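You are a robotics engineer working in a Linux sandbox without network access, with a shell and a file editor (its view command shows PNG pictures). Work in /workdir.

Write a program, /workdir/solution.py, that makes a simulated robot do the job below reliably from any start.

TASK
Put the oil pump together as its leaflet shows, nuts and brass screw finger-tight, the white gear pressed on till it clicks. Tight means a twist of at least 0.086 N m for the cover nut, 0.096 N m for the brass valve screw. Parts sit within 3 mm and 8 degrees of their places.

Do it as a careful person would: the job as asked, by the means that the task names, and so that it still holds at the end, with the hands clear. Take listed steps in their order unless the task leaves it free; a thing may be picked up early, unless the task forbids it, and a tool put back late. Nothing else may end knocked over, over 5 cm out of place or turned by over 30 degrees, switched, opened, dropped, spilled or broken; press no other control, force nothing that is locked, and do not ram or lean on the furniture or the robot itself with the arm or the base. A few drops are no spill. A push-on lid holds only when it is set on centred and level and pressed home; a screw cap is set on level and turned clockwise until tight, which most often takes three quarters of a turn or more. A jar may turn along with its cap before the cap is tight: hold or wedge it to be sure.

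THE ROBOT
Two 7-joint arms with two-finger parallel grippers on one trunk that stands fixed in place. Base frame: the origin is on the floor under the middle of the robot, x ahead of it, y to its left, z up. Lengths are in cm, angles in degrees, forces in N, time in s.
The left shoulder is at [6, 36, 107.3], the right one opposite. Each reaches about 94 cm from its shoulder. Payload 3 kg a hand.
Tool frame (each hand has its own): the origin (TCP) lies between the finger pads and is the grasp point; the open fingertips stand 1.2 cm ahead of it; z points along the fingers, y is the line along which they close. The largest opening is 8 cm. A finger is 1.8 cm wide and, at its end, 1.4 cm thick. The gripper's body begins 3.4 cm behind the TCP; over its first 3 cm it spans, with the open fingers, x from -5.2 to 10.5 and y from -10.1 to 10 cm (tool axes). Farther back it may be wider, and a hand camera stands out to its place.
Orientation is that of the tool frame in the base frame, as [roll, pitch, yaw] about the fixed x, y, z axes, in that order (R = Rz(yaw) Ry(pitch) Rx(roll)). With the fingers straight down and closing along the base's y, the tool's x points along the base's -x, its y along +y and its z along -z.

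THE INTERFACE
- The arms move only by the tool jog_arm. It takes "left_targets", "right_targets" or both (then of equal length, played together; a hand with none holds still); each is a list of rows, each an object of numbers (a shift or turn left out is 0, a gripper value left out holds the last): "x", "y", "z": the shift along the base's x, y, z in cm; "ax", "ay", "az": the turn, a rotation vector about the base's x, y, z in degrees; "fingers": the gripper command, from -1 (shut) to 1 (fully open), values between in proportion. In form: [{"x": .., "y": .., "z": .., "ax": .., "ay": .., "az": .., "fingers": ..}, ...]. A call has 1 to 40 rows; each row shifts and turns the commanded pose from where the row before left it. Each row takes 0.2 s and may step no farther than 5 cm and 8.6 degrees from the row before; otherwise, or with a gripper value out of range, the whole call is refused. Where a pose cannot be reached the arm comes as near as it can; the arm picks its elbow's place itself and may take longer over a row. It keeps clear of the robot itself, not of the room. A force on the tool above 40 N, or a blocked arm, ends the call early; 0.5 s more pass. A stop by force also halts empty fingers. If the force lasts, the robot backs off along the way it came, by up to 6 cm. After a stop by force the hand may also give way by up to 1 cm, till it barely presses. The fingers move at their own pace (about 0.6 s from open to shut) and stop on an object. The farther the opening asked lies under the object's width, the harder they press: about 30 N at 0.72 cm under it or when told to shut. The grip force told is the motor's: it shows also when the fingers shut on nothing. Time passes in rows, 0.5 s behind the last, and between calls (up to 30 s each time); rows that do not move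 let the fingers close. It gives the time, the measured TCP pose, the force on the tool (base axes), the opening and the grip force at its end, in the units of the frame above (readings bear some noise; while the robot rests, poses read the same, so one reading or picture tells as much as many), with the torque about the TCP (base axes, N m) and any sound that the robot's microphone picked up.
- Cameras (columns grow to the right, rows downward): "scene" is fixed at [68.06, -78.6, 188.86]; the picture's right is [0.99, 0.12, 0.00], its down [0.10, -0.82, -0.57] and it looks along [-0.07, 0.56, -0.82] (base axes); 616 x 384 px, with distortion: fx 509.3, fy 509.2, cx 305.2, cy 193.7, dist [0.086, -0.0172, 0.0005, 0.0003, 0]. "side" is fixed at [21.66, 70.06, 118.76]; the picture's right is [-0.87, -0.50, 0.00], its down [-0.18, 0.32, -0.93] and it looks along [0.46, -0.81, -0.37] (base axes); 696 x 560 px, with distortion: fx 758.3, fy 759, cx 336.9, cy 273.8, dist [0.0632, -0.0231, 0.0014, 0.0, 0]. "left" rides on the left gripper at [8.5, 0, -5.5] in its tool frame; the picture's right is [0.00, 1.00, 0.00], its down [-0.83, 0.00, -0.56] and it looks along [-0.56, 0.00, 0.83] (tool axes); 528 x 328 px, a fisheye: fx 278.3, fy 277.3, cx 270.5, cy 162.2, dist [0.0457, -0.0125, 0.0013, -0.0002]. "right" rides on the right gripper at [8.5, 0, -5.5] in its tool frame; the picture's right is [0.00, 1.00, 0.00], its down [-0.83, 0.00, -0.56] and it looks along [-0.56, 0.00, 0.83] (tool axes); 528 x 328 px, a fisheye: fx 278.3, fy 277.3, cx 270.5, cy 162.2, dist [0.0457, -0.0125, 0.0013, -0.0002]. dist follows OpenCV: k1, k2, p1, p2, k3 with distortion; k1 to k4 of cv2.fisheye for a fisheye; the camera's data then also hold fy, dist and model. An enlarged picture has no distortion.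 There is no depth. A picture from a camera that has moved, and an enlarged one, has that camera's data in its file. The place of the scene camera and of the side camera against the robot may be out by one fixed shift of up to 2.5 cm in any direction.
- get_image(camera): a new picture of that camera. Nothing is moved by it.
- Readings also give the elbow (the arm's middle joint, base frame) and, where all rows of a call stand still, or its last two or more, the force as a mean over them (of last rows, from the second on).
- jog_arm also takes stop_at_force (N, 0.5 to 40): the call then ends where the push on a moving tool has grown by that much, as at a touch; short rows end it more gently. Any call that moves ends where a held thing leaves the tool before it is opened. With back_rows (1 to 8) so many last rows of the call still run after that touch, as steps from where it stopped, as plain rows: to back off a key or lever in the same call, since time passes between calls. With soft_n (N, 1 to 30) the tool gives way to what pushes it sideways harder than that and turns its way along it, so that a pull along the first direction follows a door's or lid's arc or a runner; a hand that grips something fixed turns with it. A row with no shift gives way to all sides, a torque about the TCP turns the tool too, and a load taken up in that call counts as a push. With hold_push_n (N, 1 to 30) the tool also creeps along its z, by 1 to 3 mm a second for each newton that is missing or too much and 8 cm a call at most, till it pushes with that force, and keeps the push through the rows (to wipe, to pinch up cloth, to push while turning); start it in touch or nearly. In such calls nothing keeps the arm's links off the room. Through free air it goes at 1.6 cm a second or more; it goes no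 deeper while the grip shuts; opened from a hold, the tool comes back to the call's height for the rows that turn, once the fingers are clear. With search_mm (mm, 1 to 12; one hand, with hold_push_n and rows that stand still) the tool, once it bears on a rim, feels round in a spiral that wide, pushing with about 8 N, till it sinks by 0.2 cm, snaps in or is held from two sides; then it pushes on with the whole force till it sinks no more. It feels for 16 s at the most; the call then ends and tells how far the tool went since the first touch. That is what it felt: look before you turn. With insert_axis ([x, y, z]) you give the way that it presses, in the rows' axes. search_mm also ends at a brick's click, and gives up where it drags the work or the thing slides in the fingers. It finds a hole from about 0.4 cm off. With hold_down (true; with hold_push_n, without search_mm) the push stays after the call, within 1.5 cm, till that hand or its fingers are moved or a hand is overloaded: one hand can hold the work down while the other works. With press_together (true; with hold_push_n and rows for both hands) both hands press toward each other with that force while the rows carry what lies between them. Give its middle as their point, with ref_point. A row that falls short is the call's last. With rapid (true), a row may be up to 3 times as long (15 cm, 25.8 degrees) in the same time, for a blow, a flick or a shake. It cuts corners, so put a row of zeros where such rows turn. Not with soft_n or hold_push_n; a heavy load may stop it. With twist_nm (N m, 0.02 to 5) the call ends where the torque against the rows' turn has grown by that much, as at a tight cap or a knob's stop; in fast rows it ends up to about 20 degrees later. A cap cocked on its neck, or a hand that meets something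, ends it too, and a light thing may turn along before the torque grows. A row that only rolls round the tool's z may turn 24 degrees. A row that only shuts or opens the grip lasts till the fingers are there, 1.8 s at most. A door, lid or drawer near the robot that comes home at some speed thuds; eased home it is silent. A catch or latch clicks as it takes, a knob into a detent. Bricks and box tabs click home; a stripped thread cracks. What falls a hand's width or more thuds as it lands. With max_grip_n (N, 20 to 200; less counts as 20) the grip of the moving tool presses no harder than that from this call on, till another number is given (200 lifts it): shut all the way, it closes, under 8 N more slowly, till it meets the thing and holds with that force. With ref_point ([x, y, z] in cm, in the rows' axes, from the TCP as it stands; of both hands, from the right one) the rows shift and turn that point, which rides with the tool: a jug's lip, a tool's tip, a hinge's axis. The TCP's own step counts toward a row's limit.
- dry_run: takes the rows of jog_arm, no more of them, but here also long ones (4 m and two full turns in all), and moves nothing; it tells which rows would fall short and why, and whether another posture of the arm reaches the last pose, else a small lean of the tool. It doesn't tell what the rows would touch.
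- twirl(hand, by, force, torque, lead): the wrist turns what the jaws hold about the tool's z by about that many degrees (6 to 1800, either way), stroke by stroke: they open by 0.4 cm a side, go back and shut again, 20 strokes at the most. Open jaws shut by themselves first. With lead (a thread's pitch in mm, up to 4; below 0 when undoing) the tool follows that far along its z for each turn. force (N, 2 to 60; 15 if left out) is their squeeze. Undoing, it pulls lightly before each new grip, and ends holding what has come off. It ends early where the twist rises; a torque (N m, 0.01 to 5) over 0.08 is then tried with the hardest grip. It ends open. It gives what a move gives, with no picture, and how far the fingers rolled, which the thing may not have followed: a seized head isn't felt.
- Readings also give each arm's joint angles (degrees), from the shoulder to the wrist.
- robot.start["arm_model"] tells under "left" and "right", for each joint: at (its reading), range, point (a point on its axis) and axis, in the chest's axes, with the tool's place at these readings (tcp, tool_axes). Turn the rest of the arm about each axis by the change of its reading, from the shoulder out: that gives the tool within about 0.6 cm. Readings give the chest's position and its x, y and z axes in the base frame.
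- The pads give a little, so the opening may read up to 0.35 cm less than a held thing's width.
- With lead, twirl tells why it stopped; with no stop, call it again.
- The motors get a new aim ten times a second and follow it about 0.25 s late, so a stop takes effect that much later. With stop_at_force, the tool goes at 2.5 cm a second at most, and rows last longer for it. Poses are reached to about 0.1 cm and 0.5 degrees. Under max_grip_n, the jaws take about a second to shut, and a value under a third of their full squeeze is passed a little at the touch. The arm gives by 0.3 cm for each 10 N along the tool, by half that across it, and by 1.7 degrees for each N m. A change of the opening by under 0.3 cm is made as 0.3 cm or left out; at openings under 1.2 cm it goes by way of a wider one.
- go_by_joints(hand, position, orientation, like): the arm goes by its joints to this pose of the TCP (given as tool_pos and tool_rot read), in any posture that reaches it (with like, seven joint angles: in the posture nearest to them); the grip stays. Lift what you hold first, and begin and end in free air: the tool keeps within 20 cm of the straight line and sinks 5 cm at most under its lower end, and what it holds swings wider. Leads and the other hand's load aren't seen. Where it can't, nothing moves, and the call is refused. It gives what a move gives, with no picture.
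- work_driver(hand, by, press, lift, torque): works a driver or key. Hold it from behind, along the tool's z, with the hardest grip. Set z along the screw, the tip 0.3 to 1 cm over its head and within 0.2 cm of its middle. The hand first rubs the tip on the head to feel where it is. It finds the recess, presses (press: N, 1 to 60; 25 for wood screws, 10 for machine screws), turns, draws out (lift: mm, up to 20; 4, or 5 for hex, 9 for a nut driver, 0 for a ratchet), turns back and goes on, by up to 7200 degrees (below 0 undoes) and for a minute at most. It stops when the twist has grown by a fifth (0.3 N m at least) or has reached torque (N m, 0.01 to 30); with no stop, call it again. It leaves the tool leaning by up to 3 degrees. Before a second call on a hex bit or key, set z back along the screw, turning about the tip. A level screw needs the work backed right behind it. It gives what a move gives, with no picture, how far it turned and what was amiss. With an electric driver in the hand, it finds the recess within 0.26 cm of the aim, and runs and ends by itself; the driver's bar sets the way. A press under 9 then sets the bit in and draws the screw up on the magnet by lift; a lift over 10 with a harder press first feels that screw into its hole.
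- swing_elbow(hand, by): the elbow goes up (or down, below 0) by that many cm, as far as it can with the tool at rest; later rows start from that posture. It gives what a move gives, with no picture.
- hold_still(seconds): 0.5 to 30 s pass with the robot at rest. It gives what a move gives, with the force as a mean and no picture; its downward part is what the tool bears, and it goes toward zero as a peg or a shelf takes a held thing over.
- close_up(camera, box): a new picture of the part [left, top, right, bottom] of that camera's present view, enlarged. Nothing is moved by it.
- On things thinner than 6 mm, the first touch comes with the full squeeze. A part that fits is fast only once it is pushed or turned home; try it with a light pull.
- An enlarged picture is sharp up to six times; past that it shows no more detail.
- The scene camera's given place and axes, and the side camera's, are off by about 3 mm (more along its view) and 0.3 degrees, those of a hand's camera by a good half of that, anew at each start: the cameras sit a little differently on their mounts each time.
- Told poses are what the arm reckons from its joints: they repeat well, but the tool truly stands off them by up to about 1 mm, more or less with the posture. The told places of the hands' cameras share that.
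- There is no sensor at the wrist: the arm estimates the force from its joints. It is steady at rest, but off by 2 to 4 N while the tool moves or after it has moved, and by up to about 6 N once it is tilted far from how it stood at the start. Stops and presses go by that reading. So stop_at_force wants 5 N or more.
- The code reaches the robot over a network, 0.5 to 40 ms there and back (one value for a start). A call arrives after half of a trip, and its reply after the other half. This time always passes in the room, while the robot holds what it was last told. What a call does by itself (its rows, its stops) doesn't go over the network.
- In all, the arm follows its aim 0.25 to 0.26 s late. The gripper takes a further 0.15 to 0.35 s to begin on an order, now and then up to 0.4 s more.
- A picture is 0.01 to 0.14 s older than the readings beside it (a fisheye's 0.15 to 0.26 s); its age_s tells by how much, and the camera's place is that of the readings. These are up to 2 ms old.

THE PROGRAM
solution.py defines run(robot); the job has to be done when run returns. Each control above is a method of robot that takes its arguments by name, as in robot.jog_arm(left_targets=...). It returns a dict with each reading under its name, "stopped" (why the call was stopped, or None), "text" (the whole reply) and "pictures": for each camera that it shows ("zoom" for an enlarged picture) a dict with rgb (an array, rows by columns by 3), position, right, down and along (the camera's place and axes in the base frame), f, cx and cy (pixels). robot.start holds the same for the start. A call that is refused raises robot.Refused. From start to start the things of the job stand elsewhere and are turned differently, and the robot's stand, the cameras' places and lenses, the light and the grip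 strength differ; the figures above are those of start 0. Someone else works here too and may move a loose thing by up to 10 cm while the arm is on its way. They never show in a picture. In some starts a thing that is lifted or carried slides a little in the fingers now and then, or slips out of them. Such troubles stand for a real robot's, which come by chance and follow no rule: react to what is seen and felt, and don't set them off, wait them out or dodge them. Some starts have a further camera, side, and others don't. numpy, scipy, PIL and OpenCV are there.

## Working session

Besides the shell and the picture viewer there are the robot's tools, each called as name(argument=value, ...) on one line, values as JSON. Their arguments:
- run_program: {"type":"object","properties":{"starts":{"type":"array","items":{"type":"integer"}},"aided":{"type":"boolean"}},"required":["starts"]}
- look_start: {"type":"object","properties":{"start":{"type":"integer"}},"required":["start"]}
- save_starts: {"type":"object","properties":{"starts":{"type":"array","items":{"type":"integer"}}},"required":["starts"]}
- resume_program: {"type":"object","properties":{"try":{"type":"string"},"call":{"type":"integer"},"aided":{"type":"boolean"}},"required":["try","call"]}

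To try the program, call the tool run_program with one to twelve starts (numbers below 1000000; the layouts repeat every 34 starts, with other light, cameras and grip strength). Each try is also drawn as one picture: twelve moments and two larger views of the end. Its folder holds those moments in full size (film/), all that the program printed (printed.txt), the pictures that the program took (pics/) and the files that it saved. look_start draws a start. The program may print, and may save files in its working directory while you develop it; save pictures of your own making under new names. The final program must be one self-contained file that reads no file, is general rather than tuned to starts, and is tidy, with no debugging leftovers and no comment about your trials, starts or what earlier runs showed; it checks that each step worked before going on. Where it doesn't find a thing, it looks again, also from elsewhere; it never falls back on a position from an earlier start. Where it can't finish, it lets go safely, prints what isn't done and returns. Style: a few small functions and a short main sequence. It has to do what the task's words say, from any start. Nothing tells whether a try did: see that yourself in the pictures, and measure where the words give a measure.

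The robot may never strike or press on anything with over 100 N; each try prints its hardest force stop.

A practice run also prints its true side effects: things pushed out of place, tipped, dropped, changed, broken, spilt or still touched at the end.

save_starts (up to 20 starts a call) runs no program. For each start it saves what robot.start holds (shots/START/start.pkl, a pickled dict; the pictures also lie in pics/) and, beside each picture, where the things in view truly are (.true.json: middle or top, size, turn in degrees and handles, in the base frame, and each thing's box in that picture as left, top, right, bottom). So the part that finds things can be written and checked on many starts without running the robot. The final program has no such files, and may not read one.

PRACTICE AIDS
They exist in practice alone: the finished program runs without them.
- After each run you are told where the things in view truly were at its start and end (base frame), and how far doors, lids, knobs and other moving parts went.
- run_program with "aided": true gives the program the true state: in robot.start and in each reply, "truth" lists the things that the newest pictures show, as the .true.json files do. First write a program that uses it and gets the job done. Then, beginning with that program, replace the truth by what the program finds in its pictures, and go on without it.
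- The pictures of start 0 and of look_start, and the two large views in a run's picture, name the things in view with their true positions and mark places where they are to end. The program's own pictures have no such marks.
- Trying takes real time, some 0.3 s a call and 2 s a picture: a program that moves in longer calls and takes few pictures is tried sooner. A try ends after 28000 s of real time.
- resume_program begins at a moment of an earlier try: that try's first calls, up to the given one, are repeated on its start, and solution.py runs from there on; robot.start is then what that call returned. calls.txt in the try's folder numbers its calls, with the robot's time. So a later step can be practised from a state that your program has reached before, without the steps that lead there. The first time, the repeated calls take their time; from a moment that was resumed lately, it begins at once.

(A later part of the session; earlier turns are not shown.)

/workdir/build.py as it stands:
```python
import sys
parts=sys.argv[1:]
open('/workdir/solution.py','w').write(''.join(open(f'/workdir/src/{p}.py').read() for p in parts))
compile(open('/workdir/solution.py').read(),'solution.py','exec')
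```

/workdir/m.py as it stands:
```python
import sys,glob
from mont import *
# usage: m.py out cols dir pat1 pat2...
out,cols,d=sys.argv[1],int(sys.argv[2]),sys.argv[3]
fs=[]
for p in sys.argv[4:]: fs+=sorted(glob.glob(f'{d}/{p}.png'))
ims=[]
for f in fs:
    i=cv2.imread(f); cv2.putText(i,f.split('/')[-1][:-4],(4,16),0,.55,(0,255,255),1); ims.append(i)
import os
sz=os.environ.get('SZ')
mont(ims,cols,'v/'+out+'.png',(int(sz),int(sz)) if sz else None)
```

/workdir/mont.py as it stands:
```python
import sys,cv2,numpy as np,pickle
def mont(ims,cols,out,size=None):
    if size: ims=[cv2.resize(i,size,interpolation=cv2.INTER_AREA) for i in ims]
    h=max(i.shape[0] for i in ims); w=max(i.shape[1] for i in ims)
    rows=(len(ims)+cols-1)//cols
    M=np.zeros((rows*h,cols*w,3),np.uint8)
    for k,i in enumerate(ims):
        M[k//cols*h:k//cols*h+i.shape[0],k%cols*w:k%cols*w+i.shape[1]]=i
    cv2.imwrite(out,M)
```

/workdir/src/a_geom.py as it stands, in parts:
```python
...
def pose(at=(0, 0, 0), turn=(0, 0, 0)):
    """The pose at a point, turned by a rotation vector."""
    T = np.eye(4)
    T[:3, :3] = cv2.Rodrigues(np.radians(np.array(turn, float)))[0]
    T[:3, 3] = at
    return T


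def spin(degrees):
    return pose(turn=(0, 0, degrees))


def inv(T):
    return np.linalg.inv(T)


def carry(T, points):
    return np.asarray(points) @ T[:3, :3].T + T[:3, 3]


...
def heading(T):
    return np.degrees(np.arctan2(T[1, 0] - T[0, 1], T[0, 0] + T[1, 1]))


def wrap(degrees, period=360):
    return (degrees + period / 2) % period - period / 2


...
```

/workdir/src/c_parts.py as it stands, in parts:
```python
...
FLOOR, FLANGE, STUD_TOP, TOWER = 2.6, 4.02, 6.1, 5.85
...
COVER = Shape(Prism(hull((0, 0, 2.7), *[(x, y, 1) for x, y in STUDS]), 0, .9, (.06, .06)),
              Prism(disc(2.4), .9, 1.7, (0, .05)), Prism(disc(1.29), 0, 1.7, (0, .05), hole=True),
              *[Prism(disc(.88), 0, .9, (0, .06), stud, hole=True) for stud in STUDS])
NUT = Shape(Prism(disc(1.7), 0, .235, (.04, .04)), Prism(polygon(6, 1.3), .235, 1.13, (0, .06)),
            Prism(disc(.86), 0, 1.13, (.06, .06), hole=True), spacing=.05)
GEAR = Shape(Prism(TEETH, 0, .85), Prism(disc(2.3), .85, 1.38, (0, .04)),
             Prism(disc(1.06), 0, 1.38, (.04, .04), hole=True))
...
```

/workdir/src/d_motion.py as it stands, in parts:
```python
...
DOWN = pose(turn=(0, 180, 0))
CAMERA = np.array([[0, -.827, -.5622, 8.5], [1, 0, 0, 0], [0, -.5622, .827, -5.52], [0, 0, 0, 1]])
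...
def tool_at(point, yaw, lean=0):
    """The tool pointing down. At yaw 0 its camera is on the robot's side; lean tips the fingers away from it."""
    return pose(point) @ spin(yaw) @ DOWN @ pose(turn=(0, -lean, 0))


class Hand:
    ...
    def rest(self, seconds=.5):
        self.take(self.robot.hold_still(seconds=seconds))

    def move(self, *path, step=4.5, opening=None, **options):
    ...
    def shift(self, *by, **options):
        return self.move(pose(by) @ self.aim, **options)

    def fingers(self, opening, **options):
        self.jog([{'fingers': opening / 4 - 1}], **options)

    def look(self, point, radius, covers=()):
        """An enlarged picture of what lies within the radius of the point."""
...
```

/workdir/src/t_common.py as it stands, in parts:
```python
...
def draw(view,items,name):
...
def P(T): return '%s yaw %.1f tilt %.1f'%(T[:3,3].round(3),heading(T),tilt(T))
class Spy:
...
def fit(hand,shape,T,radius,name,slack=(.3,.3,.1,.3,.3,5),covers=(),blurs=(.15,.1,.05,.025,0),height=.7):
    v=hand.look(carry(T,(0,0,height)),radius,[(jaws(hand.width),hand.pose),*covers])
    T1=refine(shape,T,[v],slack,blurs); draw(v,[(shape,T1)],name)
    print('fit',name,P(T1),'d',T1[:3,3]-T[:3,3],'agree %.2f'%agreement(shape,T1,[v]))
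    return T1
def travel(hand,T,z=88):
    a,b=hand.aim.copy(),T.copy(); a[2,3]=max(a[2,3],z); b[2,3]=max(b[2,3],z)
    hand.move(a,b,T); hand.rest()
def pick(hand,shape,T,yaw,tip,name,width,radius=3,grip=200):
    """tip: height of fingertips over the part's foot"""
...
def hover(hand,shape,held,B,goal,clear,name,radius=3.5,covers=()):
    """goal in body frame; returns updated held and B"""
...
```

```bash
cd /workdir; grep -v -E "^(left|chest)" runs/009_start4/printed.txt | cut -c1-500;  python3 m.py a 4 runs/009_start4 '0*'
```

```text
[  7.9  40.6  17.5  99.9 -19.1  41.6 -54.2]
   #3 twirl t=163.2 {'hand': 'right', 'by': 360, 'force': 15, 'torque': 0.12, 'lead': 1.25} [67.1, -9.17, 82.25] [-3.3, -0.4, -0.4] [-0.06, -0.34, 0.09] 2.18 ['fingers rolled: 360.0', 'strokes: 3'] ['fingers rolled', 'strokes']
t: 163.2
right_tool_pos: [67.1, -9.17, 82.25]
right_tool_rot: [179.2, 1.2, 89.6]
right_wrist_force: [-3.3, -0.4, -0.4]
right_mean force: [-3.32, -0.29, -0.41]
right_torque: [-0.06, -0.34, 0.09]
right_gripper_width: 2.18
right_gripper_force: 0.1
right_joint angles: [38.7, 40.8, -16.3, 99.3, 13.8, 41.7, 106.2]
right_elbow: [28.21, -21.09, 125.99]
fingers rolled: 360.0
strokes: 3
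[{'name': 'cover nut', 'centre': [67.1, -9.2, 81.3], 'size': [1.7, 1.7, 1.1], 'yaw': -30.0, 'tilt': 0, 'foot_top_z': [80.7, 81.8]}, {'name': 'cover nut', 'centre': [61.8, -37.8, 75.7], 'size': [1.7, 1.7, 1.1], 'yaw': 151.0, 'tilt': 0, 'foot_top_z': [75.2, 76.3]}]
   #5 twirl t=190.8 {'hand': 'right', 'by': 360, 'force': 15, 'torque': 0.12, 'lead': 1.25} [67.12, -9.21, 82.14] [-0.9, -1.8, -0.6] [0.09, -0.1, 0.02] 2.18 ['fingers rolled: 360.0', 'strokes: 3'] ['fingers rolled', 'strokes']
t: 190.8
right_tool_pos: [67.12, -9.21, 82.14]
right_tool_rot: [179.6, 1.3, 89.7]
right_wrist_force: [-0.9, -1.8, -0.6]
right_mean force: [-0.93, -1.81, -0.6]
right_torque: [0.09, -0.1, 0.02]
right_gripper_width: 2.18
right_gripper_force: 0.1
right_joint angles: [38.3, 41.0, -16.0, 99.0, 13.6, 42.2, 106.2]
right_elbow: [28.41, -21.21, 126.0]
fingers rolled: 360.0
strokes: 3
[{'name': 'cover nut', 'centre': [67.1, -9.2, 81.1], 'size': [1.7, 1.7, 1.1], 'yaw': -30.0, 'tilt': 0, 'foot_top_z': [80.6, 81.7]}, {'name': 'cover nut', 'centre': [61.8, -37.8, 75.7], 'size': [1.7, 1.7, 1.1], 'yaw': 151.0, 'tilt': 0, 'foot_top_z': [75.2, 76.3]}]
   #7 twirl t=218.5 {'hand': 'right', 'by': 360, 'force': 15, 'torque': 0.12, 'lead': 1.25} [67.09, -9.2, 82.05] [-2.1, -0.1, 0.0] [-0.05, -0.09, 0.0] 2.14 ['fingers rolled: 360.0', 'strokes: 3'] ['fingers rolled', 'strokes']
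t: 218.5
right_tool_pos: [67.09, -9.2, 82.05]
right_tool_rot: [-180.0, 1.4, 89.6]
right_wrist_force: [-2.1, -0.1, 0.0]
right_mean force: [-1.87, -0.11, 0.06]
right_torque: [-0.05, -0.09, 0.0]
right_gripper_width: 2.14
right_gripper_force: 0.0
right_joint angles: [38.1, 41.2, -15.8, 98.6, 13.5, 42.7, 106.4]
right_elbow: [28.51, -21.21, 125.8]
fingers rolled: 360.0
strokes: 3
[{'name': 'cover nut', 'centre': [67.1, -9.2, 81.0], 'size': [1.7, 1.7, 1.1], 'yaw': -30.0, 'tilt': 0, 'foot_top_z': [80.5, 81.6]}, {'name': 'cover nut', 'centre': [61.8, -37.8, 75.7], 'size': [1.7, 1.7, 1.1], 'yaw': 151.0, 'tilt': 0, 'foot_top_z': [75.2, 76.3]}]
   #9 twirl t=246.6 {'hand': 'right', 'by': 360, 'force': 15, 'torque': 0.12, 'lead': 1.25} [67.12, -9.17, 82.1] [-0.8, 1.2, 1.4] [-0.17, -0.12, -0.03] 2.14 ['fingers rolled: 360.0', 'strokes: 3'] ['fingers rolled', 'strokes']
t: 246.6
right_tool_pos: [67.12, -9.17, 82.1]
right_tool_rot: [-179.9, 1.4, 89.6]
right_wrist_force: [-0.8, 1.2, 1.4]
right_mean force: [-1.18, 1.28, 0.99]
right_torque: [-0.17, -0.12, -0.03]
right_gripper_width: 2.14
right_gripper_force: 0.1
right_joint angles: [38.0, 41.2, -15.6, 98.4, 13.3, 42.9, 106.5]
right_elbow: [28.5, -21.3, 125.79]
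fingers rolled: 360.0
strokes: 3
[{'name': 'cover nut', 'centre': [67.1, -9.2, 80.9], 'size': [1.7, 1.7, 1.1], 'yaw': -30.0, 'tilt': 0, 'foot_top_z': [80.3, 81.4]}, {'name': 'cover nut', 'centre': [61.8, -37.8, 75.7], 'size': [1.7, 1.7, 1.1], 'yaw': 151.0, 'tilt': 0, 'foot_top_z': [75.2, 76.3]}]
```

```bash
cd /workdir; cat > src/t3.py <<'E'

def run(robot):
    robot=Spy(robot); L,R=Hand(robot,'left'),Hand(robot,'right')
    B=pose((70.7,-9.2,75.2))
    R.mount=inv(pose((-.135,.026,.152)))@CAMERA
    robot.h='right'
    R.shift(0,0,1.5)
    foot=80.31
    c=np.array([67.11,-9.2,0])
    R.move(tool_at(c+(0,0,foot+3),30))
    def nut():
        v=R.look(B[:3,3]+(-3.6,0,5.5),3)
        print('nut',[(t['yaw'],t['foot_top_z']) for t in robot.truth if 'nut' in t['name']][:1]); return v
    for stroke in range(7):
        R.fingers(1.9)
        R.move(tool_at(c+(0,0,foot+3),30))
        R.move(tool_at(c+(0,0,foot+1.5),30),step=.5); R.fingers(0,max_grip_n=200); R.rest()
        print('stroke',stroke,R.width,R.force,R.torque,R.reply['right_gripper_force'])
        for k in range(1,13):
            R.move(tool_at(c+(0,0,foot+1.5-.125*k/36),30-10*k))
            print(k,np.round(wrap(heading(R.pose@DOWN)),1),R.width,R.force,R.torque,R.stopped)
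            if stroke>3 and k%3==0: nut()
            if abs(R.torque[2])>.5: break
        foot-=.125/3
        draw(nut(),[],'tw')
        R.fingers(1.9); R.shift(0,0,1.5)
E
python3 build.py a_geom b_vision c_parts d_motion t_common t3
```

```text
(no output)
```

resume_program(try="009_start4", call=156, aided=true)

```text
start 4: the program ran to its end; ended at 401 s after 156 calls; force stops 0; side effects: none; picture: runs/010_start4/film.png
truly, at the start (base frame, cm): outer rotor middle [66.4, 5.3, 75.9], turned -62.0 degrees; inner rotor middle [59.2, 12.2, 75.9], turned -126.0 degrees; pump shaft middle [72.0, 16.5, 78.3], turned -90.0 degrees; pump cover middle [69.7, -31.2, 76.0], turned -145.0 degrees; relief plunger middle [67.2, 19.6, 76.1], turned -19.0 degrees; blue relief spring middle [78.2, 15.3, 74.9], turned -25.0 degrees; cover nut middle [67.9, -23.2, 75.7], turned -91.0 degrees; cover nut middle [61.8, -37.8, 75.7], turned 151.0 degrees; white drive gear middle [60.2, -9.4, 75.9], turned 24.0 degrees; brass valve screw middle [72.9, 22.4, 74.9], turned -126.0 degrees; oil pump body middle [70.7, -10.0, 78.2], turned -90.0 degrees; oil pump leaflet middle [88.1, -10.0, 87.3], turned -90.0 degrees
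truly, at the end (base frame, cm): outer rotor middle [70.7, -8.9, 78.5], turned -90.0 degrees; pump shaft middle [70.7, -9.2, 79.5], turned -92.0 degrees; pump cover middle [70.8, -9.2, 80.0], turned -90.0 degrees; relief plunger middle [67.2, 19.6, 76.1], turned -19.0 degrees; blue relief spring middle [78.2, 15.3, 74.9], turned -25.0 degrees; cover nut middle [67.1, -9.2, 80.6], turned -54.0 degrees; cover nut middle [61.8, -37.8, 75.7], turned 151.0 degrees; white drive gear middle [60.2, -9.4, 75.9], turned 24.0 degrees; brass valve screw middle [72.9, 22.4, 74.9], turned -126.0 degrees; oil pump body middle [70.7, -10.0, 78.2], turned -90.0 degrees; oil pump leaflet middle [88.1, -10.0, 87.3], turned -90.0 degrees
1 19.8 1.25 [-0.8  0.8 -1.3] [-0.08 -0.12  0.04] None
2 9.8 1.25 [-0.1  0.3 -1.3] [-0.11 -0.05  0.08] None
3 -0.1 1.25 [-2.1 -0.5 -1.2] [-0.06 -0.14  0.14] None
nut [(180.0, [80.2, 81.3])]
4 -10.0 1.25 [-0.7  0.  -0.3] [-0.2  -0.04  0.05] None
5 -20.1 1.25 [-1.2  1.   0.9] [-0.17 -0.09  0.05] None
6 -30.0 1.25 [-0.3  0.2 -0.4] [-0.04 -0.06  0.12] None
nut [(150.0, [80.2, 81.3])]
7 -40.3 1.25 [-1.6 -3.3 -1.6] [ 0.23 -0.19 -0.02] None
8 -50.2 1.25 [-1.4  1.1  0. ] [-0.25 -0.09  0.02] None
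9 -60.0 1.25 [-2.7 -0.2  0.4] [-0.02 -0.28  0.09] None
nut [(120.0, [80.2, 81.3])]
10 -70.1 1.25 [ 0.1  0.2 -0.2] [-0.18  0.05  0.09] None
11 -80.0 1.25 [-2.1 -1.9  1. ] [-0.29 -0.1  -0.04] None
12 -90.2 1.25 [-3.4 -2.1  0.1] [-0.17 -0.21  0.02] None
nut [(90.0, [80.1, 81.2])]
nut [(90.0, [80.1, 81.2])]
stroke 5 1.25 [-3.5  0.4  0.4] [ 0.06 -0.2   0.03] 31.6
1 20.0 1.25 [-1.6 -0.1  0.1] [-0.01 -0.09  0.15] None
2 10.1 1.25 [-0.9 -0.1  0.1] [-0.08  0.04  0.03] None
3 -0.2 1.25 [-1.5  0.4 -0.4] [-0.09 -0.2   0.06] None
nut [(60.0, [80.1, 81.2])]
4 -10.2 1.25 [-0.5 -1.4  0.2] [ 0.17 -0.02  0.14] None
5 -20.1 1.25 [-1.8 -1.3  0.5] [-0.02 -0.12  0.05] None
6 -30.2 1.25 [-1.   1.   0.6] [-0.14 -0.06  0.05] None
nut [(30.0, [80.1, 81.2])]
7 -40.1 1.25 [-1.  -0.2  0. ] [-0.15 -0.05 -0.02] None
8 -50.1 1.25 [-0.2 -0.9  1.7] [-0.08  0.03  0.02] None
9 -60.2 1.25 [-2.  -2.9  1.8] [-0.06 -0.04  0.03] None
nut [(0.0, [80.1, 81.2])]
10 -70.1 1.25 [-1.8 -2.9  3. ] [0.03 0.04 0.05] None
11 -80.0 1.25 [-2.8 -2.4  1.8] [-0.11 -0.11  0.06] None
12 -90.2 1.25 [-0.8 -0.6 -0.4] [-0.31  0.12  0.17] None
nut [(-30.0, [80.1, 81.2])]
nut [(-30.0, [80.1, 81.2])]
stroke 6 1.25 [-4.2  0.6 -1. ] [-0.19 -0.31 -0.04] 31.8
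1 20.0 1.25 [-1.5  1.1 -0.3] [-0.25 -0.36  0.19] None
2 10.2 1.25 [-0.2  1.2 -0.1] [-0.35 -0.14  0.22] None
3 0.2 1.28 [-0.6  0.2 -0.1] [-0.23  0.    0.21] None
nut [(-53.0, [80.1, 81.2])]
4 -9.7 1.34 [-0.6  0.5 -0.4] [-0.15 -0.12  0.17] None
5 -19.9 1.41 [-2.2 -0.1 -0.2] [-0.22 -0.09  0.03] None
6 -30.2 1.41 [-2.8 -1.8 -0.1] [-0.11 -0.26  0.04] None
nut [(-54.0, [80.1, 81.2])]
7 -40.5 1.34 [-0.7 -2.1  0. ] [-0.09 -0.31 -0.1 ] None
8 -50.4 1.25 [-1.6 -3.7 -1. ] [ 0.04 -0.15 -0.17] None
9 -59.4 1.28 [-2.8 -2.5  0.5] [-0.21 -0.27  0.39] None
nut [(-54.0, [80.1, 81.2])]
10 -69.7 1.34 [-3.2 -1.2 -1. ] [-0.05  0.02  0.15] None
11 -80.1 1.41 [-4.5 -1.   0.3] [-0.06 -0.23  0.14] None
12 -90.4 1.41 [-3.7 -0.5 -0.2] [-0.08 -0.15  0.14] None
nut [(-54.0, [80.1, 81.2])]
nut [(-54.0, [80.1, 81.2])]
```

```bash
cd /workdir; cat runs/010_start4/printed.txt | cut -c1-300;  python3 m.py a 4 runs/010_start4 '0*'
```

```text
stroke 0 1.25 [-1.7  0.9  0.3] [-0.02 -0.09  0.03] 32.3
1 19.9 1.25 [-1.5  0.3  0.2] [-0.23 -0.15 -0.01] None
2 9.7 1.25 [-0.9 -0.7 -0.1] [-0.06 -0.13  0.12] None
3 -0.1 1.25 [-0.7  0.3  0.2] [-0.23 -0.15  0.01] None
4 -10.2 1.25 [-2.4 -1.3  1.6] [ 0.06 -0.3  -0.03] None
5 -20.3 1.25 [-0.5  0.2 -1.3] [-0.2   0.06  0.11] None
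6 -30.0 1.25 [-2.1 -0.7  0.3] [-0.1  -0.14  0.01] None
7 -40.1 1.25 [-2.1 -1.  -0.6] [-0.13 -0.26  0.02] None
8 -50.2 1.25 [-3.  -1.3 -0.5] [-0.3  -0.19  0.01] None
9 -60.2 1.25 [-3.7 -4.  -1.3] [ 0.11 -0.2   0.01] None
10 -70.4 1.25 [-2.2 -1.7  2.1] [-0.24 -0.08 -0.07] None
11 -80.3 1.25 [-2.9 -0.4  1.5] [-0.31 -0.16  0.08] None
12 -90.4 1.25 [-3.6 -1.8  3.2] [-0.11 -0.14  0.08] None
nut [(-151.0, [80.3, 81.4])]
stroke 1 1.25 [-0.4 -0.7  0.5] [-0.09 -0.11  0.09] 32.0
1 19.9 1.25 [-0.1 -0.8 -0.9] [-0.07  0.09 -0.02] None
2 9.9 1.25 [ 0.  -0.3 -1.3] [-0.13 -0.02 -0.1 ] None
3 -0.0 1.25 [-1.5  0.4 -0.9] [-0.02 -0.05  0.05] None
4 -10.0 1.25 [-0.2  1.6  1.9] [-0.2   0.02 -0.07] None
5 -20.0 1.25 [-2.3 -0.5  0.3] [-0.01 -0.19 -0.05] None
6 -30.3 1.25 [-0.6  0.6 -0.2] [-0.22 -0.09  0.02] None
7 -40.3 1.25 [-1.7  0.4 -0.9] [-0.14 -0.29 -0.03] None
8 -50.1 1.25 [-1.1 -0.2 -0.2] [-0.08 -0.09  0.02] None
9 -60.2 1.25 [-1.9  0.7  1.7] [-0.18 -0.18 -0.01] None
10 -70.1 1.25 [-3.4 -1.8  0.6] [-0.08 -0.24  0.14] None
11 -79.9 1.25 [-2.  -3.   0.8] [-0.01 -0.12 -0.02] None
12 -90.0 1.25 [-2.5 -3.3  0.2] [-0.03 -0.12  0.09] None
nut [(90.0, [80.3, 81.4])]
stroke 2 1.25 [-2.2  1.5 -1.4] [ 0.03 -0.08 -0.13] 32.2
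1 19.7 1.25 [-0.9  1.1  0.1] [-0.15 -0.1  -0.07] None
2 10.0 1.25 [-0.9 -0.1 -2.3] [ 0.02 -0.09  0.05] None
3 -0.1 1.25 [-0.5  0.2  2.3] [-0.11 -0.12  0.08] None
4 -10.0 1.25 [-1.3  0.2  0.8] [-0.16 -0.1  -0.05] None
5 -19.9 1.25 [ 0.1 -0.7  1. ] [-0.02  0.04  0.07] None
6 -30.3 1.25 [-1.3  1.2 -1. ] [-0.1  -0.11  0.02] None
7 -40.3 1.25 [-2.1 -1.2 -1.6] [ 0.   -0.19  0.09] None
8 -50.2 1.25 [-1.9  0.6 -0.2] [-0.26 -0.11 -0.04] None
9 -60.0 1.25 [-2.7 -2.5  1.4] [ 0.01 -0.18 -0.08] None
10 -70.3 1.25 [-1.8 -3.1  1.5] [-0.03 -0.13  0.06] None
11 -80.2 1.25 [-2.9 -3.   0. ] [-0.01 -0.11  0.03] None
12 -90.1 1.25 [-1.9 -2.3  1.1] [-0.01 -0.27  0.06] None
nut [(-30.0, [80.2, 81.3])]
stroke 3 1.25 [ 0.  -0.4  1.5] [ 0.04 -0.05 -0.12] 31.9
1 19.9 1.25 [-0.6 -0.9 -0.3] [ 0.03 -0.12 -0.03] None
2 10.0 1.25 [-0.9 -0.6  1.7] [-0.1  -0.14  0.06] None
3 -0.1 1.25 [-1.4 -0.4  1.2] [-0.09 -0.05 -0.01] None
4 -10.1 1.25 [-1.6  1.1  1. ] [-0.16 -0.05  0.04] None
5 -20.0 1.25 [-3.1 -0.9  0.5] [-0.09 -0.23  0.05] None
6 -29.9 1.25 [-2.  -0.2 -0.3] [-0.14 -0.27  0.02] None
7 -40.3 1.25 [-1.6  0.2  0.7] [-0.2  -0.15  0.01] None
8 -50.0 1.25 [-2.7 -1.9 -0.6] [-0.11 -0.18 -0.04] None
9 -60.1 1.25 [-4.4 -1.7  0.7] [-0.16 -0.31  0.05] None
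10 -70.2 1.25 [-1.5 -0.9  2. ] [-0.21 -0.01 -0.02] None
11 -80.2 1.25 [-2.1 -2.   1.2] [-0.11 -0.09  0.  ] None
12 -90.2 1.25 [-2.2 -2.2 -1.9] [-0.05 -0.16 -0.01] None
nut [(-150.0, [80.2, 81.3])]
stroke 4 1.25 [-0.6  2.4 -0.7] [-0.16 -0.1   0.02] 31.7
1 19.8 1.25 [-0.8  0.8 -1.3] [-0.08 -0.12  0.04] None
2 9.8 1.25 [-0.1  0.3 -1.3] [-0.11 -0.05  0.08] None
3 -0.1 1.25 [-2.1 -0.5 -1.2] [-0.06 -0.14  0.14] None
nut [(180.0, [80.2, 81.3])]
4 -10.0 1.25 [-0.7  0.  -0.3] [-0.2  -0.04  0.05] None
5 -20.1 1.25 [-1.2  1.   0.9] [-0.17 -0.09  0.05] None
6 -30.0 1.25 [-0.3  0.2 -0.4] [-0.04 -0.06  0.12] None
nut [(150.0, [80.2, 81.3])]
7 -40.3 1.25 [-1.6 -3.3 -1.6] [ 0.23 -0.19 -0.02] None
8 -50.2 1.25 [-1.4  1.1  0. ] [-0.25 -0.09  0.02] None
9 -60.0 1.25 [-2.7 -0.2  0.4] [-0.02 -0.28  0.09] None
nut [(120.0, [80.2, 81.3])]
10 -70.1 1.25 [ 0.1  0.2 -0.2] [-0.18  0.05  0.09] None
11 -80.0 1.25 [-2.1 -1.9  1. ] [-0.29 -0.1  -0.04] None
12 -90.2 1.25 [-3.4 -2.1  0.1] [-0.17 -0.21  0.02] None
nut [(90.0, [80.1, 81.2])]
nut [(90.0, [80.1, 81.2])]
stroke 5 1.25 [-3.5  0.4  0.4] [ 0.06 -0.2   0.03] 31.6
1 20.0 1.25 [-1.6 -0.1  0.1] [-0.01 -0.09  0.15] None
2 10.1 1.25 [-0.9 -0.1  0.1] [-0.08  0.04  0.03] None
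3 -0.2 1.25 [-1.5  0.4 -0.4] [-0.09 -0.2   0.06] None
nut [(60.0, [80.1, 81.2])]
4 -10.2 1.25 [-0.5 -1.4  0.2] [ 0.17 -0.02  0.14] None
5 -20.1 1.25 [-1.8 -1.3  0.5] [-0.02 -0.12  0.05] None
6 -30.2 1.25 [-1.   1.   0.6] [-0.14 -0.06  0.05] None
nut [(30.0, [80.1, 81.2])]
7 -40.1 1.25 [-1.  -0.2  0. ] [-0.15 -0.05 -0.02] None
8 -50.1 1.25 [-0.2 -0.9  1.7] [-0.08  0.03  0.02] None
9 -60.2 1.25 [-2.  -2.9  1.8] [-0.06 -0.04  0.03] None
nut [(0.0, [80.1, 81.2])]
10 -70.1 1.25 [-1.8 -2.9  3. ] [0.03 0.04 0.05] None
11 -80.0 1.25 [-2.8 -2.4  1.8] [-0.11 -0.11  0.06] None
12 -90.2 1.25 [-0.8 -0.6 -0.4] [-0.31  0.12  0.17] None
nut [(-30.0, [80.1, 81.2])]
nut [(-30.0, [80.1, 81.2])]
stroke 6 1.25 [-4.2  0.6 -1. ] [-0.19 -0.31 -0.04] 31.8
1 20.0 1.25 [-1.5  1.1 -0.3] [-0.25 -0.36  0.19] None
2 10.2 1.25 [-0.2  1.2 -0.1] [-0.35 -0.14  0.22] None
3 0.2 1.28 [-0.6  0.2 -0.1] [-0.23  0.    0.21] None
nut [(-53.0, [80.1, 81.2])]
4 -9.7 1.34 [-0.6  0.5 -0.4] [-0.15 -0.12  0.17] None
5 -19.9 1.41 [-2.2 -0.1 -0.2] [-0.22 -0.09  0.03] None
6 -30.2 1.41 [-2.8 -1.8 -0.1] [-0.11 -0.26  0.04] None
nut [(-54.0, [80.1, 81.2])]
7 -40.5 1.34 [-0.7 -2.1  0. ] [-0.09 -0.31 -0.1 ] None
8 -50.4 1.25 [-1.6 -3.7 -1. ] [ 0.04 -0.15 -0.17] None
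9 -59.4 1.28 [-2.8 -2.5  0.5] [-0.21 -0.27  0.39] None
nut [(-54.0, [80.1, 81.2])]
10 -69.7 1.34 [-3.2 -1.2 -1. ] [-0.05  0.02  0.15] None
11 -80.1 1.41 [-4.5 -1.   0.3] [-0.06 -0.23  0.14] None
12 -90.4 1.41 [-3.7 -0.5 -0.2] [-0.08 -0.15  0.14] None
nut [(-54.0, [80.1, 81.2])]
nut [(-54.0, [80.1, 81.2])]
```

```bash
cd /workdir; cat >> src/t_common.py <<'E'
def screw(hand,c,foot,tip,af,yaw,lean,span,pitch=.125,grip=200):
    """hand holds the part at yaw; c axis xy"""
    def at(y,z): return pose((*c[:2],z+tip))@spin(y)@DOWN@pose(turn=(0,-lean,0))@pose((0,0,-1.15))
    total=0
    for stroke in range(60):
        w=hand.width
        for k in range(1,int(span/20)+1):
            foot-=pitch/18
            hand.move(at(yaw-20*k,foot)); total+=20
            if hand.width>w+.05 or hand.stopped:
                print('tight after',total,hand.width,hand.torque,hand.stopped,foot); hand.fingers(af+.6); hand.shift(0,0,2); return
        print('stroke',stroke,total,w,hand.width,hand.force,hand.torque)
        hand.fingers(af+.55)
        hand.move(at(yaw-span,foot+1.),at(yaw-span/2,foot+1.),at(yaw,foot+1.),at(yaw,foot))
        hand.fingers(0,max_grip_n=grip)
        if hand.width>w+.05: print('regrip wide',hand.width)
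E
cat > src/t3.py <<'E'

def run(robot):
    robot=Spy(robot); L,R=Hand(robot,'left'),Hand(robot,'right')
    B=pose((70.7,-9.2,75.2))
    R.mount=inv(pose((-.135,.026,.152)))@CAMERA
    robot.h='right'
    R.shift(0,0,4)
    C=B@pose((0,0,FLANGE))
    T=pose((61.8,-37.8,75.2),(0,0,151-30))
    y=wrap(heading(T)+90,60); lean=15
    R.fingers(2.9)
    def G(T,y): return pose(T[:3,3]+(0,0,.45))@spin(y)@DOWN@pose(turn=(0,-lean,0))@pose((0,0,-1.15))
    travel(R,pose((0,0,3.5))@G(T,y))
    T=fit(R,NUT,T,1.6,'n')
    R.move(G(T,y),step=1.5); R.rest(); R.fingers(0); R.rest(); print(R.width,R.force)
    held=inv(R.pose)@T; held[1,3]=0
    R.shift(0,0,3)
    goal=pose((3.6,0,STUD_TOP),(0,0,heading(T)+60-y))
    held,B=hover(R,NUT,held,B,goal,.4,'n',2,[(COVER,C)])
    robot.loud=True
    R.shift(0,0,-1.5,step=.1,stop_at_force=6); R.rest()
    robot.loud=False
    H=fit(R,NUT,R.pose@held,2,'n_on',(.15,.15,.15,2,2,3),blurs=(.1,.05,.025,0))
    print('rel',P(inv(B)@H))
    c=carry(R.pose,(0,0,1.15))
    print('tip',c,H[:3,3])
    screw(R,c,c[2]-.45,.45,1.3,60,lean,60)
    R.rest()
    H=fit(R,NUT,B@pose((3.6,0,4.92)),2,'n_on',(.15,.15,.15,2,2,30),blurs=(.1,.05,.025,0))
    print('rel',P(inv(B)@H))
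    T=pose((60.2,-9.4,75.2),(0,0,24))
    held=pick(R,GEAR,T,0,.92,'g',2.3,3.2)
    goal=pose((0,0,7.45),(0,0,24))
    held,B=hover(R,GEAR,held,B,goal,.4,'g',3.2,[(COVER,C)])
    robot.loud=True
    R.shift(0,0,-2,step=.1,stop_at_force=6); R.rest()
    print('depth',(inv(B)@R.pose@held)[2,3],R.force)
    for k in range(12):
        R.shift(0,0,-.15)
        print('depth',(inv(B)@R.pose@held)[2,3],R.force)
        if R.force[2]>30: break
    R.fingers(3.5); R.shift(0,0,4); R.rest()
    H=fit(R,GEAR,B@pose((0,0,6.05),(0,0,24)),3.2,'g_on',(.15,.15,.3,2,2,8),blurs=(.2,.1,.05,.025,0))
    print('rel',P(inv(B)@H))
    R.shift(0,0,5); R.move(tool_at((45,-35,100),0))
E
python3 build.py a_geom b_vision c_parts d_motion t_common t3; tail -1 runs/010_start4/calls.txt
```

```text
312 400.6 s jog_arm
```

resume_program(try="010_start4", call=312, aided=true)

```text
start 4: the program ran to its end; ended at 628 s after 173 calls; force stops 0; side effects: none; picture: runs/011_start4/film.png
truly, at the start (base frame, cm): outer rotor middle [66.4, 5.3, 75.9], turned -62.0 degrees; inner rotor middle [59.2, 12.2, 75.9], turned -126.0 degrees; pump shaft middle [72.0, 16.5, 78.3], turned -90.0 degrees; pump cover middle [69.7, -31.2, 76.0], turned -145.0 degrees; relief plunger middle [67.2, 19.6, 76.1], turned -19.0 degrees; blue relief spring middle [78.2, 15.3, 74.9], turned -25.0 degrees; cover nut middle [67.9, -23.2, 75.7], turned -91.0 degrees; cover nut middle [61.8, -37.8, 75.7], turned 151.0 degrees; white drive gear middle [60.2, -9.4, 75.9], turned 24.0 degrees; brass valve screw middle [72.9, 22.4, 74.9], turned -126.0 degrees; oil pump body middle [70.7, -10.0, 78.2], turned -90.0 degrees; oil pump leaflet middle [88.1, -10.0, 87.3], turned -90.0 degrees
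truly, at the end (base frame, cm): pump shaft middle [70.8, -9.4, 79.5], turned -93.0 degrees; pump cover middle [70.9, -9.5, 80.0], turned -94.0 degrees; relief plunger middle [67.2, 19.6, 76.1], turned -19.0 degrees; blue relief spring middle [78.2, 15.3, 74.9], turned -25.0 degrees; cover nut middle [67.2, -9.2, 80.6], turned -58.0 degrees; cover nut middle [74.4, -9.7, 81.0], turned -109.0 degrees; white drive gear middle [70.8, -9.4, 81.9], turned 22.0 degrees; brass valve screw middle [72.9, 22.4, 74.9], turned -126.0 degrees; bucket tappet middle [43.7, -67.5, 75.1], turned -90.0 degrees; bucket tappet middle [49.5, -67.5, 75.1], turned -90.0 degrees; oil pump body middle [70.7, -10.2, 78.2], turned -94.0 degrees; red exhaust camshaft middle [56.8, -71.5, 77.4], turned -90.0 degrees
55 hold_still t=610.8 {'seconds': 0.5} [70.96, -9.41, 83.45] [-2.1, 1.1, 2.1] [-0.26, -0.27, 0.13] 2.18 [] []
depth 6.341958908402688 [-2.1  1.1  2.1]
   #156 jog_arm t=611.5 {} [70.96, -9.42, 83.43] [-2.2, 0.9, 3.7] [-0.25, -0.27, 0.14] 2.18 [] []
depth 6.321953188377094 [-2.2  0.9  3.7]
   #157 jog_arm t=612.3 {} [70.96, -9.43, 83.42] [-3.1, 0.5, 7.5] [-0.28, -0.21, 0.12] 2.18 [] []
depth 6.3119474627161765 [-3.1  0.5  7.5]
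   #158 jog_arm t=613.0 {} [70.98, -9.42, 83.42] [-3.7, 0.1, 9.3] [-0.29, -0.18, 0.13] 2.18 [] []
depth 6.311969721209499 [-3.7  0.1  9.3]
   #159 jog_arm t=613.8 {} [70.97, -9.41, 83.41] [-3.8, -0.6, 13.0] [-0.3, -0.2, 0.12] 2.18 [] []
depth 6.301895891175602 [-3.8 -0.6 13. ]
   #160 jog_arm t=614.5 {} [71.0, -9.4, 83.4] [-6.0, -1.2, 15.0] [-0.28, -0.14, 0.12] 2.18 [] []
depth 6.291928398356764 [-6.  -1.2 15. ]
   #161 jog_arm t=615.2 {} [70.98, -9.42, 83.39] [-5.0, -1.6, 16.2] [-0.29, -0.17, 0.12] 2.18 [] []
depth 6.281836155799908 [-5.  -1.6 16.2]
   #162 jog_arm t=616.0 {} [70.99, -9.42, 83.38] [-6.5, -2.3, 19.7] [-0.27, -0.14, 0.11] 2.18 [] []
depth 6.271845097780272 [-6.5 -2.3 19.7]
   #163 jog_arm t=616.7 {} [70.97, -9.42, 83.32] [-7.9, -3.6, 20.3] [-0.19, -0.03, 0.11] 2.18 ['heard: snap'] ['heard']
depth 6.2119608412174525 [-7.9 -3.6 20.3]
   #164 jog_arm t=617.5 {} [70.99, -9.42, 83.32] [-10.2, -4.1, 23.6] [-0.18, 0.05, 0.11] 2.18 [] []
depth 6.212055631364466 [-10.2  -4.1  23.6]
   #165 jog_arm t=618.2 {} [71.0, -9.43, 83.31] [-11.2, -4.4, 25.7] [-0.21, 0.11, 0.1] 2.18 [] []
depth 6.202058842048631 [-11.2  -4.4  25.7]
   #166 jog_arm t=618.9 {} [70.99, -9.42, 83.31] [-10.2, -4.8, 28.4] [-0.24, 0.08, 0.11] 2.18 [] []
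depth 6.201978719542884 [-10.2  -4.8  28.4]
   #167 jog_arm t=619.7 {} [71.01, -9.42, 83.31] [-13.4, -5.3, 31.0] [-0.21, 0.13, 0.11] 2.18 [] []
depth 6.202073509689898 [-13.4  -5.3  31. ]
   #168 jog_arm t=621.7 {} [70.97, -9.44, 83.33] [-1.9, 0.3, 1.8] [-0.09, -0.27, 0.06] 3.46 [] []
   #169 jog_arm t=622.4 {} [70.94, -9.43, 85.5] [-1.4, 0.7, 1.0] [-0.14, -0.13, 0.1] 3.46 [] []
   #170 hold_still t=623.4 {'seconds': 0.5} [70.95, -9.44, 85.62] [-1.4, 1.0, 1.5] [-0.2, -0.15, 0.14] 3.46 [] []
fit g_on [70.797 -9.473 81.246] yaw 21.9 tilt 0.4 d [-0.11  -0.074  0.167] agree 0.71
rel [-0.108 -0.078  6.217] yaw 23.7 tilt 0.4
   #172 jog_arm t=624.6 {} [70.9, -9.42, 90.66] [-1.7, -0.2, -0.4] [0.06, -0.29, 0.04] 3.46 [] []
   #173 jog_arm t=627.7 {} [45.09, -35.0, 99.97] [-1.8, 1.5, -0.5] [-0.23, -0.22, 0.04] 3.46 [] []
```

```bash
cd /workdir; cat runs/011_start4/printed.txt | cut -c1-300;  SZ=400 python3 m.py a 5 runs/011_start4 '0*'
```

```text
fit n [ 61.706 -37.706  75.23 ] yaw 121.3 tilt 0.3 d [-0.094  0.094  0.03 ] agree 0.74
1.25 [-0.3  0.3 -1.5]
fit n_held [74.484 -8.912 81.635] yaw -150.8 tilt 0.7 d [ 0.1    0.161 -0.098] agree 0.59
fit n_body [70.657 -9.228 75.241] yaw -0.0 tilt 0.2 d [-0.043 -0.028  0.041] agree 0.74
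err [-0.212 -0.325  0.097] [-0.304  0.698  1.125]
fit n_held [74.277 -9.233 81.713] yaw -151.3 tilt 0.4 d [ 0.006  0.023 -0.007] agree 0.62
fit n_body [70.647 -9.228 75.244] yaw -0.0 tilt 0.2 d [-0.01  -0.     0.002] agree 0.75
err [-0.012 -0.008  0.02 ] [-0.08  -0.207  1.586]
   #23 jog_arm t=423.5 {'stop_at_force': 6} [74.12, -9.5, 82.46] [0.3, 2.5, 0.4] [-0.15, -0.24, -0.06] 1.22 ["stopped in row 12 (right hand): the force on the tool changed by as much as was asked; the commanded pose now lies on the row's line, as far along as the tool got"] []
   #24 hold_still t=424.5 {'seconds': 0.5} [74.12, -9.5, 82.46] [0.1, 2.4, 0.6] [-0.16, -0.21, -0.04] 1.22 [] []
fit n_on [74.337 -9.081 80.772] yaw -149.1 tilt 0.2 d [ 0.017  0.016 -0.002] agree 0.59
rel [3.674 0.159 5.539] yaw -149.1 tilt 0.2
tip [74.254 -9.232 81.35 ] [74.337 -9.081 80.772]
stroke 0 60 1.22 1.22 [ 1.   3.1 -3.1] [-0.15 -0.01  0.02]
stroke 1 120 1.22 1.22 [-5.1  1.8 -0.4] [ 0.19 -0.14  0.1 ]
stroke 2 180 1.22 1.22 [-3.1  6.1 -0.1] [-0.27 -0.05 -0.01]
stroke 3 240 1.22 1.22 [-0.7  3.6 -3.2] [-0.05 -0.09  0.2 ]
stroke 4 300 1.22 1.22 [-0.3  2.2 -0.8] [ 0.02 -0.11  0.09]
stroke 5 360 1.22 1.22 [-3.3  4.2  0.2] [ 0.  -0.1  0. ]
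stroke 6 420 1.22 1.22 [-2.8  5.2 -0.2] [-0.14 -0.18  0.26]
stroke 7 480 1.22 1.22 [ 0.2  4.3 -3.4] [-0.06  0.11  0.03]
stroke 8 540 1.22 1.22 [1.3 4.6 0.1] [-0.05 -0.04  0.08]
stroke 9 600 1.22 1.22 [-1.2  3.8 -0.8] [-0.04 -0.01  0.06]
stroke 10 660 1.22 1.22 [-3.   5.8  1.6] [-0.1  -0.08  0.08]
stroke 11 720 1.22 1.22 [-6.1  3.7 -1.5] [ 0.06 -0.17  0.16]
stroke 12 780 1.22 1.22 [-2.2  5.8 -0.4] [0.08 0.05 0.17]
stroke 13 840 1.22 1.22 [-2.4  5.9 -0.4] [-0.08 -0.14  0.08]
stroke 14 900 1.22 1.22 [-5.6  5.2  0.5] [-0.03 -0.07  0.16]
stroke 15 960 1.22 1.22 [-3.9  3.6 -1.3] [0.12 0.05 0.21]
stroke 16 1020 1.22 1.22 [-3.5  7.1 -1.5] [-0.15 -0.12  0.15]
   #130 jog_arm t=585.5 {} [73.56, -10.18, 82.79] [-0.9, 1.0, 0.2] [-0.22, -0.06, 0.07] 0.0 ['stopped in row 3 (right hand): the held thing left the tool; the commanded pose is now the measured one'] []
tight after 1080 0.0 [-0.22 -0.06  0.07] stopped in row 3 (right hand): the held thing left the tool; the commanded pose is now the measured one 80.5247216941179
fit n_on [74.216 -9.288 80.011] yaw 1.2 tilt 1.5 d [-0.045 -0.048 -0.141] agree 0.11
rel [ 3.555 -0.048  4.779] yaw 1.2 tilt 1.6
fit g [60.228 -9.363 75.205] yaw 23.7 tilt 0.2 d [0.028 0.037 0.005] agree 0.73
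width 2.18 force [-2.7  0.9  3.3]
fit g_held [70.653 -9.223 83.078] yaw 23.9 tilt 0.2 d [-0.038 -0.003  0.043] agree 0.71
fit g_body [70.806 -9.26  75.164] yaw -0.6 tilt 0.2 d [ 0.158 -0.032 -0.08 ] agree 0.30
err [ 0.181 -0.049 -0.064] [-0.009  0.02  -0.531]
fit g_held [70.86  -9.258 83.051] yaw 23.4 tilt 0.2 d [-0.004  0.004  0.003] agree 0.70
fit g_body [70.902 -9.403 75.029] yaw -1.9 tilt 0.1 d [ 0.096 -0.143 -0.135] agree 0.36
err [ 0.049 -0.14  -0.172] [-0.137 -0.162 -1.258]
   #154 jog_arm t=609.8 {'stop_at_force': 6} [70.96, -9.41, 83.45] [-2.0, 1.2, 2.1] [-0.22, -0.27, 0.14] 2.18 ["stopped in row 19 (right hand): the force on the tool changed by as much as was asked; the commanded pose now lies on the row's line, as far along as the tool got"] []
   #155 hold_still t=610.8 {'seconds': 0.5} [70.96, -9.41, 83.45] [-2.1, 1.1, 2.1] [-0.26, -0.27, 0.13] 2.18 [] []
depth 6.341958908402688 [-2.1  1.1  2.1]
   #156 jog_arm t=611.5 {} [70.96, -9.42, 83.43] [-2.2, 0.9, 3.7] [-0.25, -0.27, 0.14] 2.18 [] []
depth 6.321953188377094 [-2.2  0.9  3.7]
   #157 jog_arm t=612.3 {} [70.96, -9.43, 83.42] [-3.1, 0.5, 7.5] [-0.28, -0.21, 0.12] 2.18 [] []
depth 6.3119474627161765 [-3.1  0.5  7.5]
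   #158 jog_arm t=613.0 {} [70.98, -9.42, 83.42] [-3.7, 0.1, 9.3] [-0.29, -0.18, 0.13] 2.18 [] []
depth 6.311969721209499 [-3.7  0.1  9.3]
   #159 jog_arm t=613.8 {} [70.97, -9.41, 83.41] [-3.8, -0.6, 13.0] [-0.3, -0.2, 0.12] 2.18 [] []
depth 6.301895891175602 [-3.8 -0.6 13. ]
   #160 jog_arm t=614.5 {} [71.0, -9.4, 83.4] [-6.0, -1.2, 15.0] [-0.28, -0.14, 0.12] 2.18 [] []
depth 6.291928398356764 [-6.  -1.2 15. ]
   #161 jog_arm t=615.2 {} [70.98, -9.42, 83.39] [-5.0, -1.6, 16.2] [-0.29, -0.17, 0.12] 2.18 [] []
depth 6.281836155799908 [-5.  -1.6 16.2]
   #162 jog_arm t=616.0 {} [70.99, -9.42, 83.38] [-6.5, -2.3, 19.7] [-0.27, -0.14, 0.11] 2.18 [] []
depth 6.271845097780272 [-6.5 -2.3 19.7]
   #163 jog_arm t=616.7 {} [70.97, -9.42, 83.32] [-7.9, -3.6, 20.3] [-0.19, -0.03, 0.11] 2.18 ['heard: snap'] ['heard']
depth 6.2119608412174525 [-7.9 -3.6 20.3]
   #164 jog_arm t=617.5 {} [70.99, -9.42, 83.32] [-10.2, -4.1, 23.6] [-0.18, 0.05, 0.11] 2.18 [] []
depth 6.212055631364466 [-10.2  -4.1  23.6]
   #165 jog_arm t=618.2 {} [71.0, -9.43, 83.31] [-11.2, -4.4, 25.7] [-0.21, 0.11, 0.1] 2.18 [] []
depth 6.202058842048631 [-11.2  -4.4  25.7]
   #166 jog_arm t=618.9 {} [70.99, -9.42, 83.31] [-10.2, -4.8, 28.4] [-0.24, 0.08, 0.11] 2.18 [] []
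depth 6.201978719542884 [-10.2  -4.8  28.4]
   #167 jog_arm t=619.7 {} [71.01, -9.42, 83.31] [-13.4, -5.3, 31.0] [-0.21, 0.13, 0.11] 2.18 [] []
depth 6.202073509689898 [-13.4  -5.3  31. ]
   #168 jog_arm t=621.7 {} [70.97, -9.44, 83.33] [-1.9, 0.3, 1.8] [-0.09, -0.27, 0.06] 3.46 [] []
   #169 jog_arm t=622.4 {} [70.94, -9.43, 85.5] [-1.4, 0.7, 1.0] [-0.14, -0.13, 0.1] 3.46 [] []
   #170 hold_still t=623.4 {'seconds': 0.5} [70.95, -9.44, 85.62] [-1.4, 1.0, 1.5] [-0.2, -0.15, 0.14] 3.46 [] []
fit g_on [70.797 -9.473 81.246] yaw 21.9 tilt 0.4 d [-0.11  -0.074  0.167] agree 0.71
rel [-0.108 -0.078  6.217] yaw 23.7 tilt 0.4
   #172 jog_arm t=624.6 {} [70.9, -9.42, 90.66] [-1.7, -0.2, -0.4] [0.06, -0.29, 0.04] 3.46 [] []
   #173 jog_arm t=627.7 {} [45.09, -35.0, 99.97] [-1.8, 1.5, -0.5] [-0.23, -0.22, 0.04] 3.46 [] []
```

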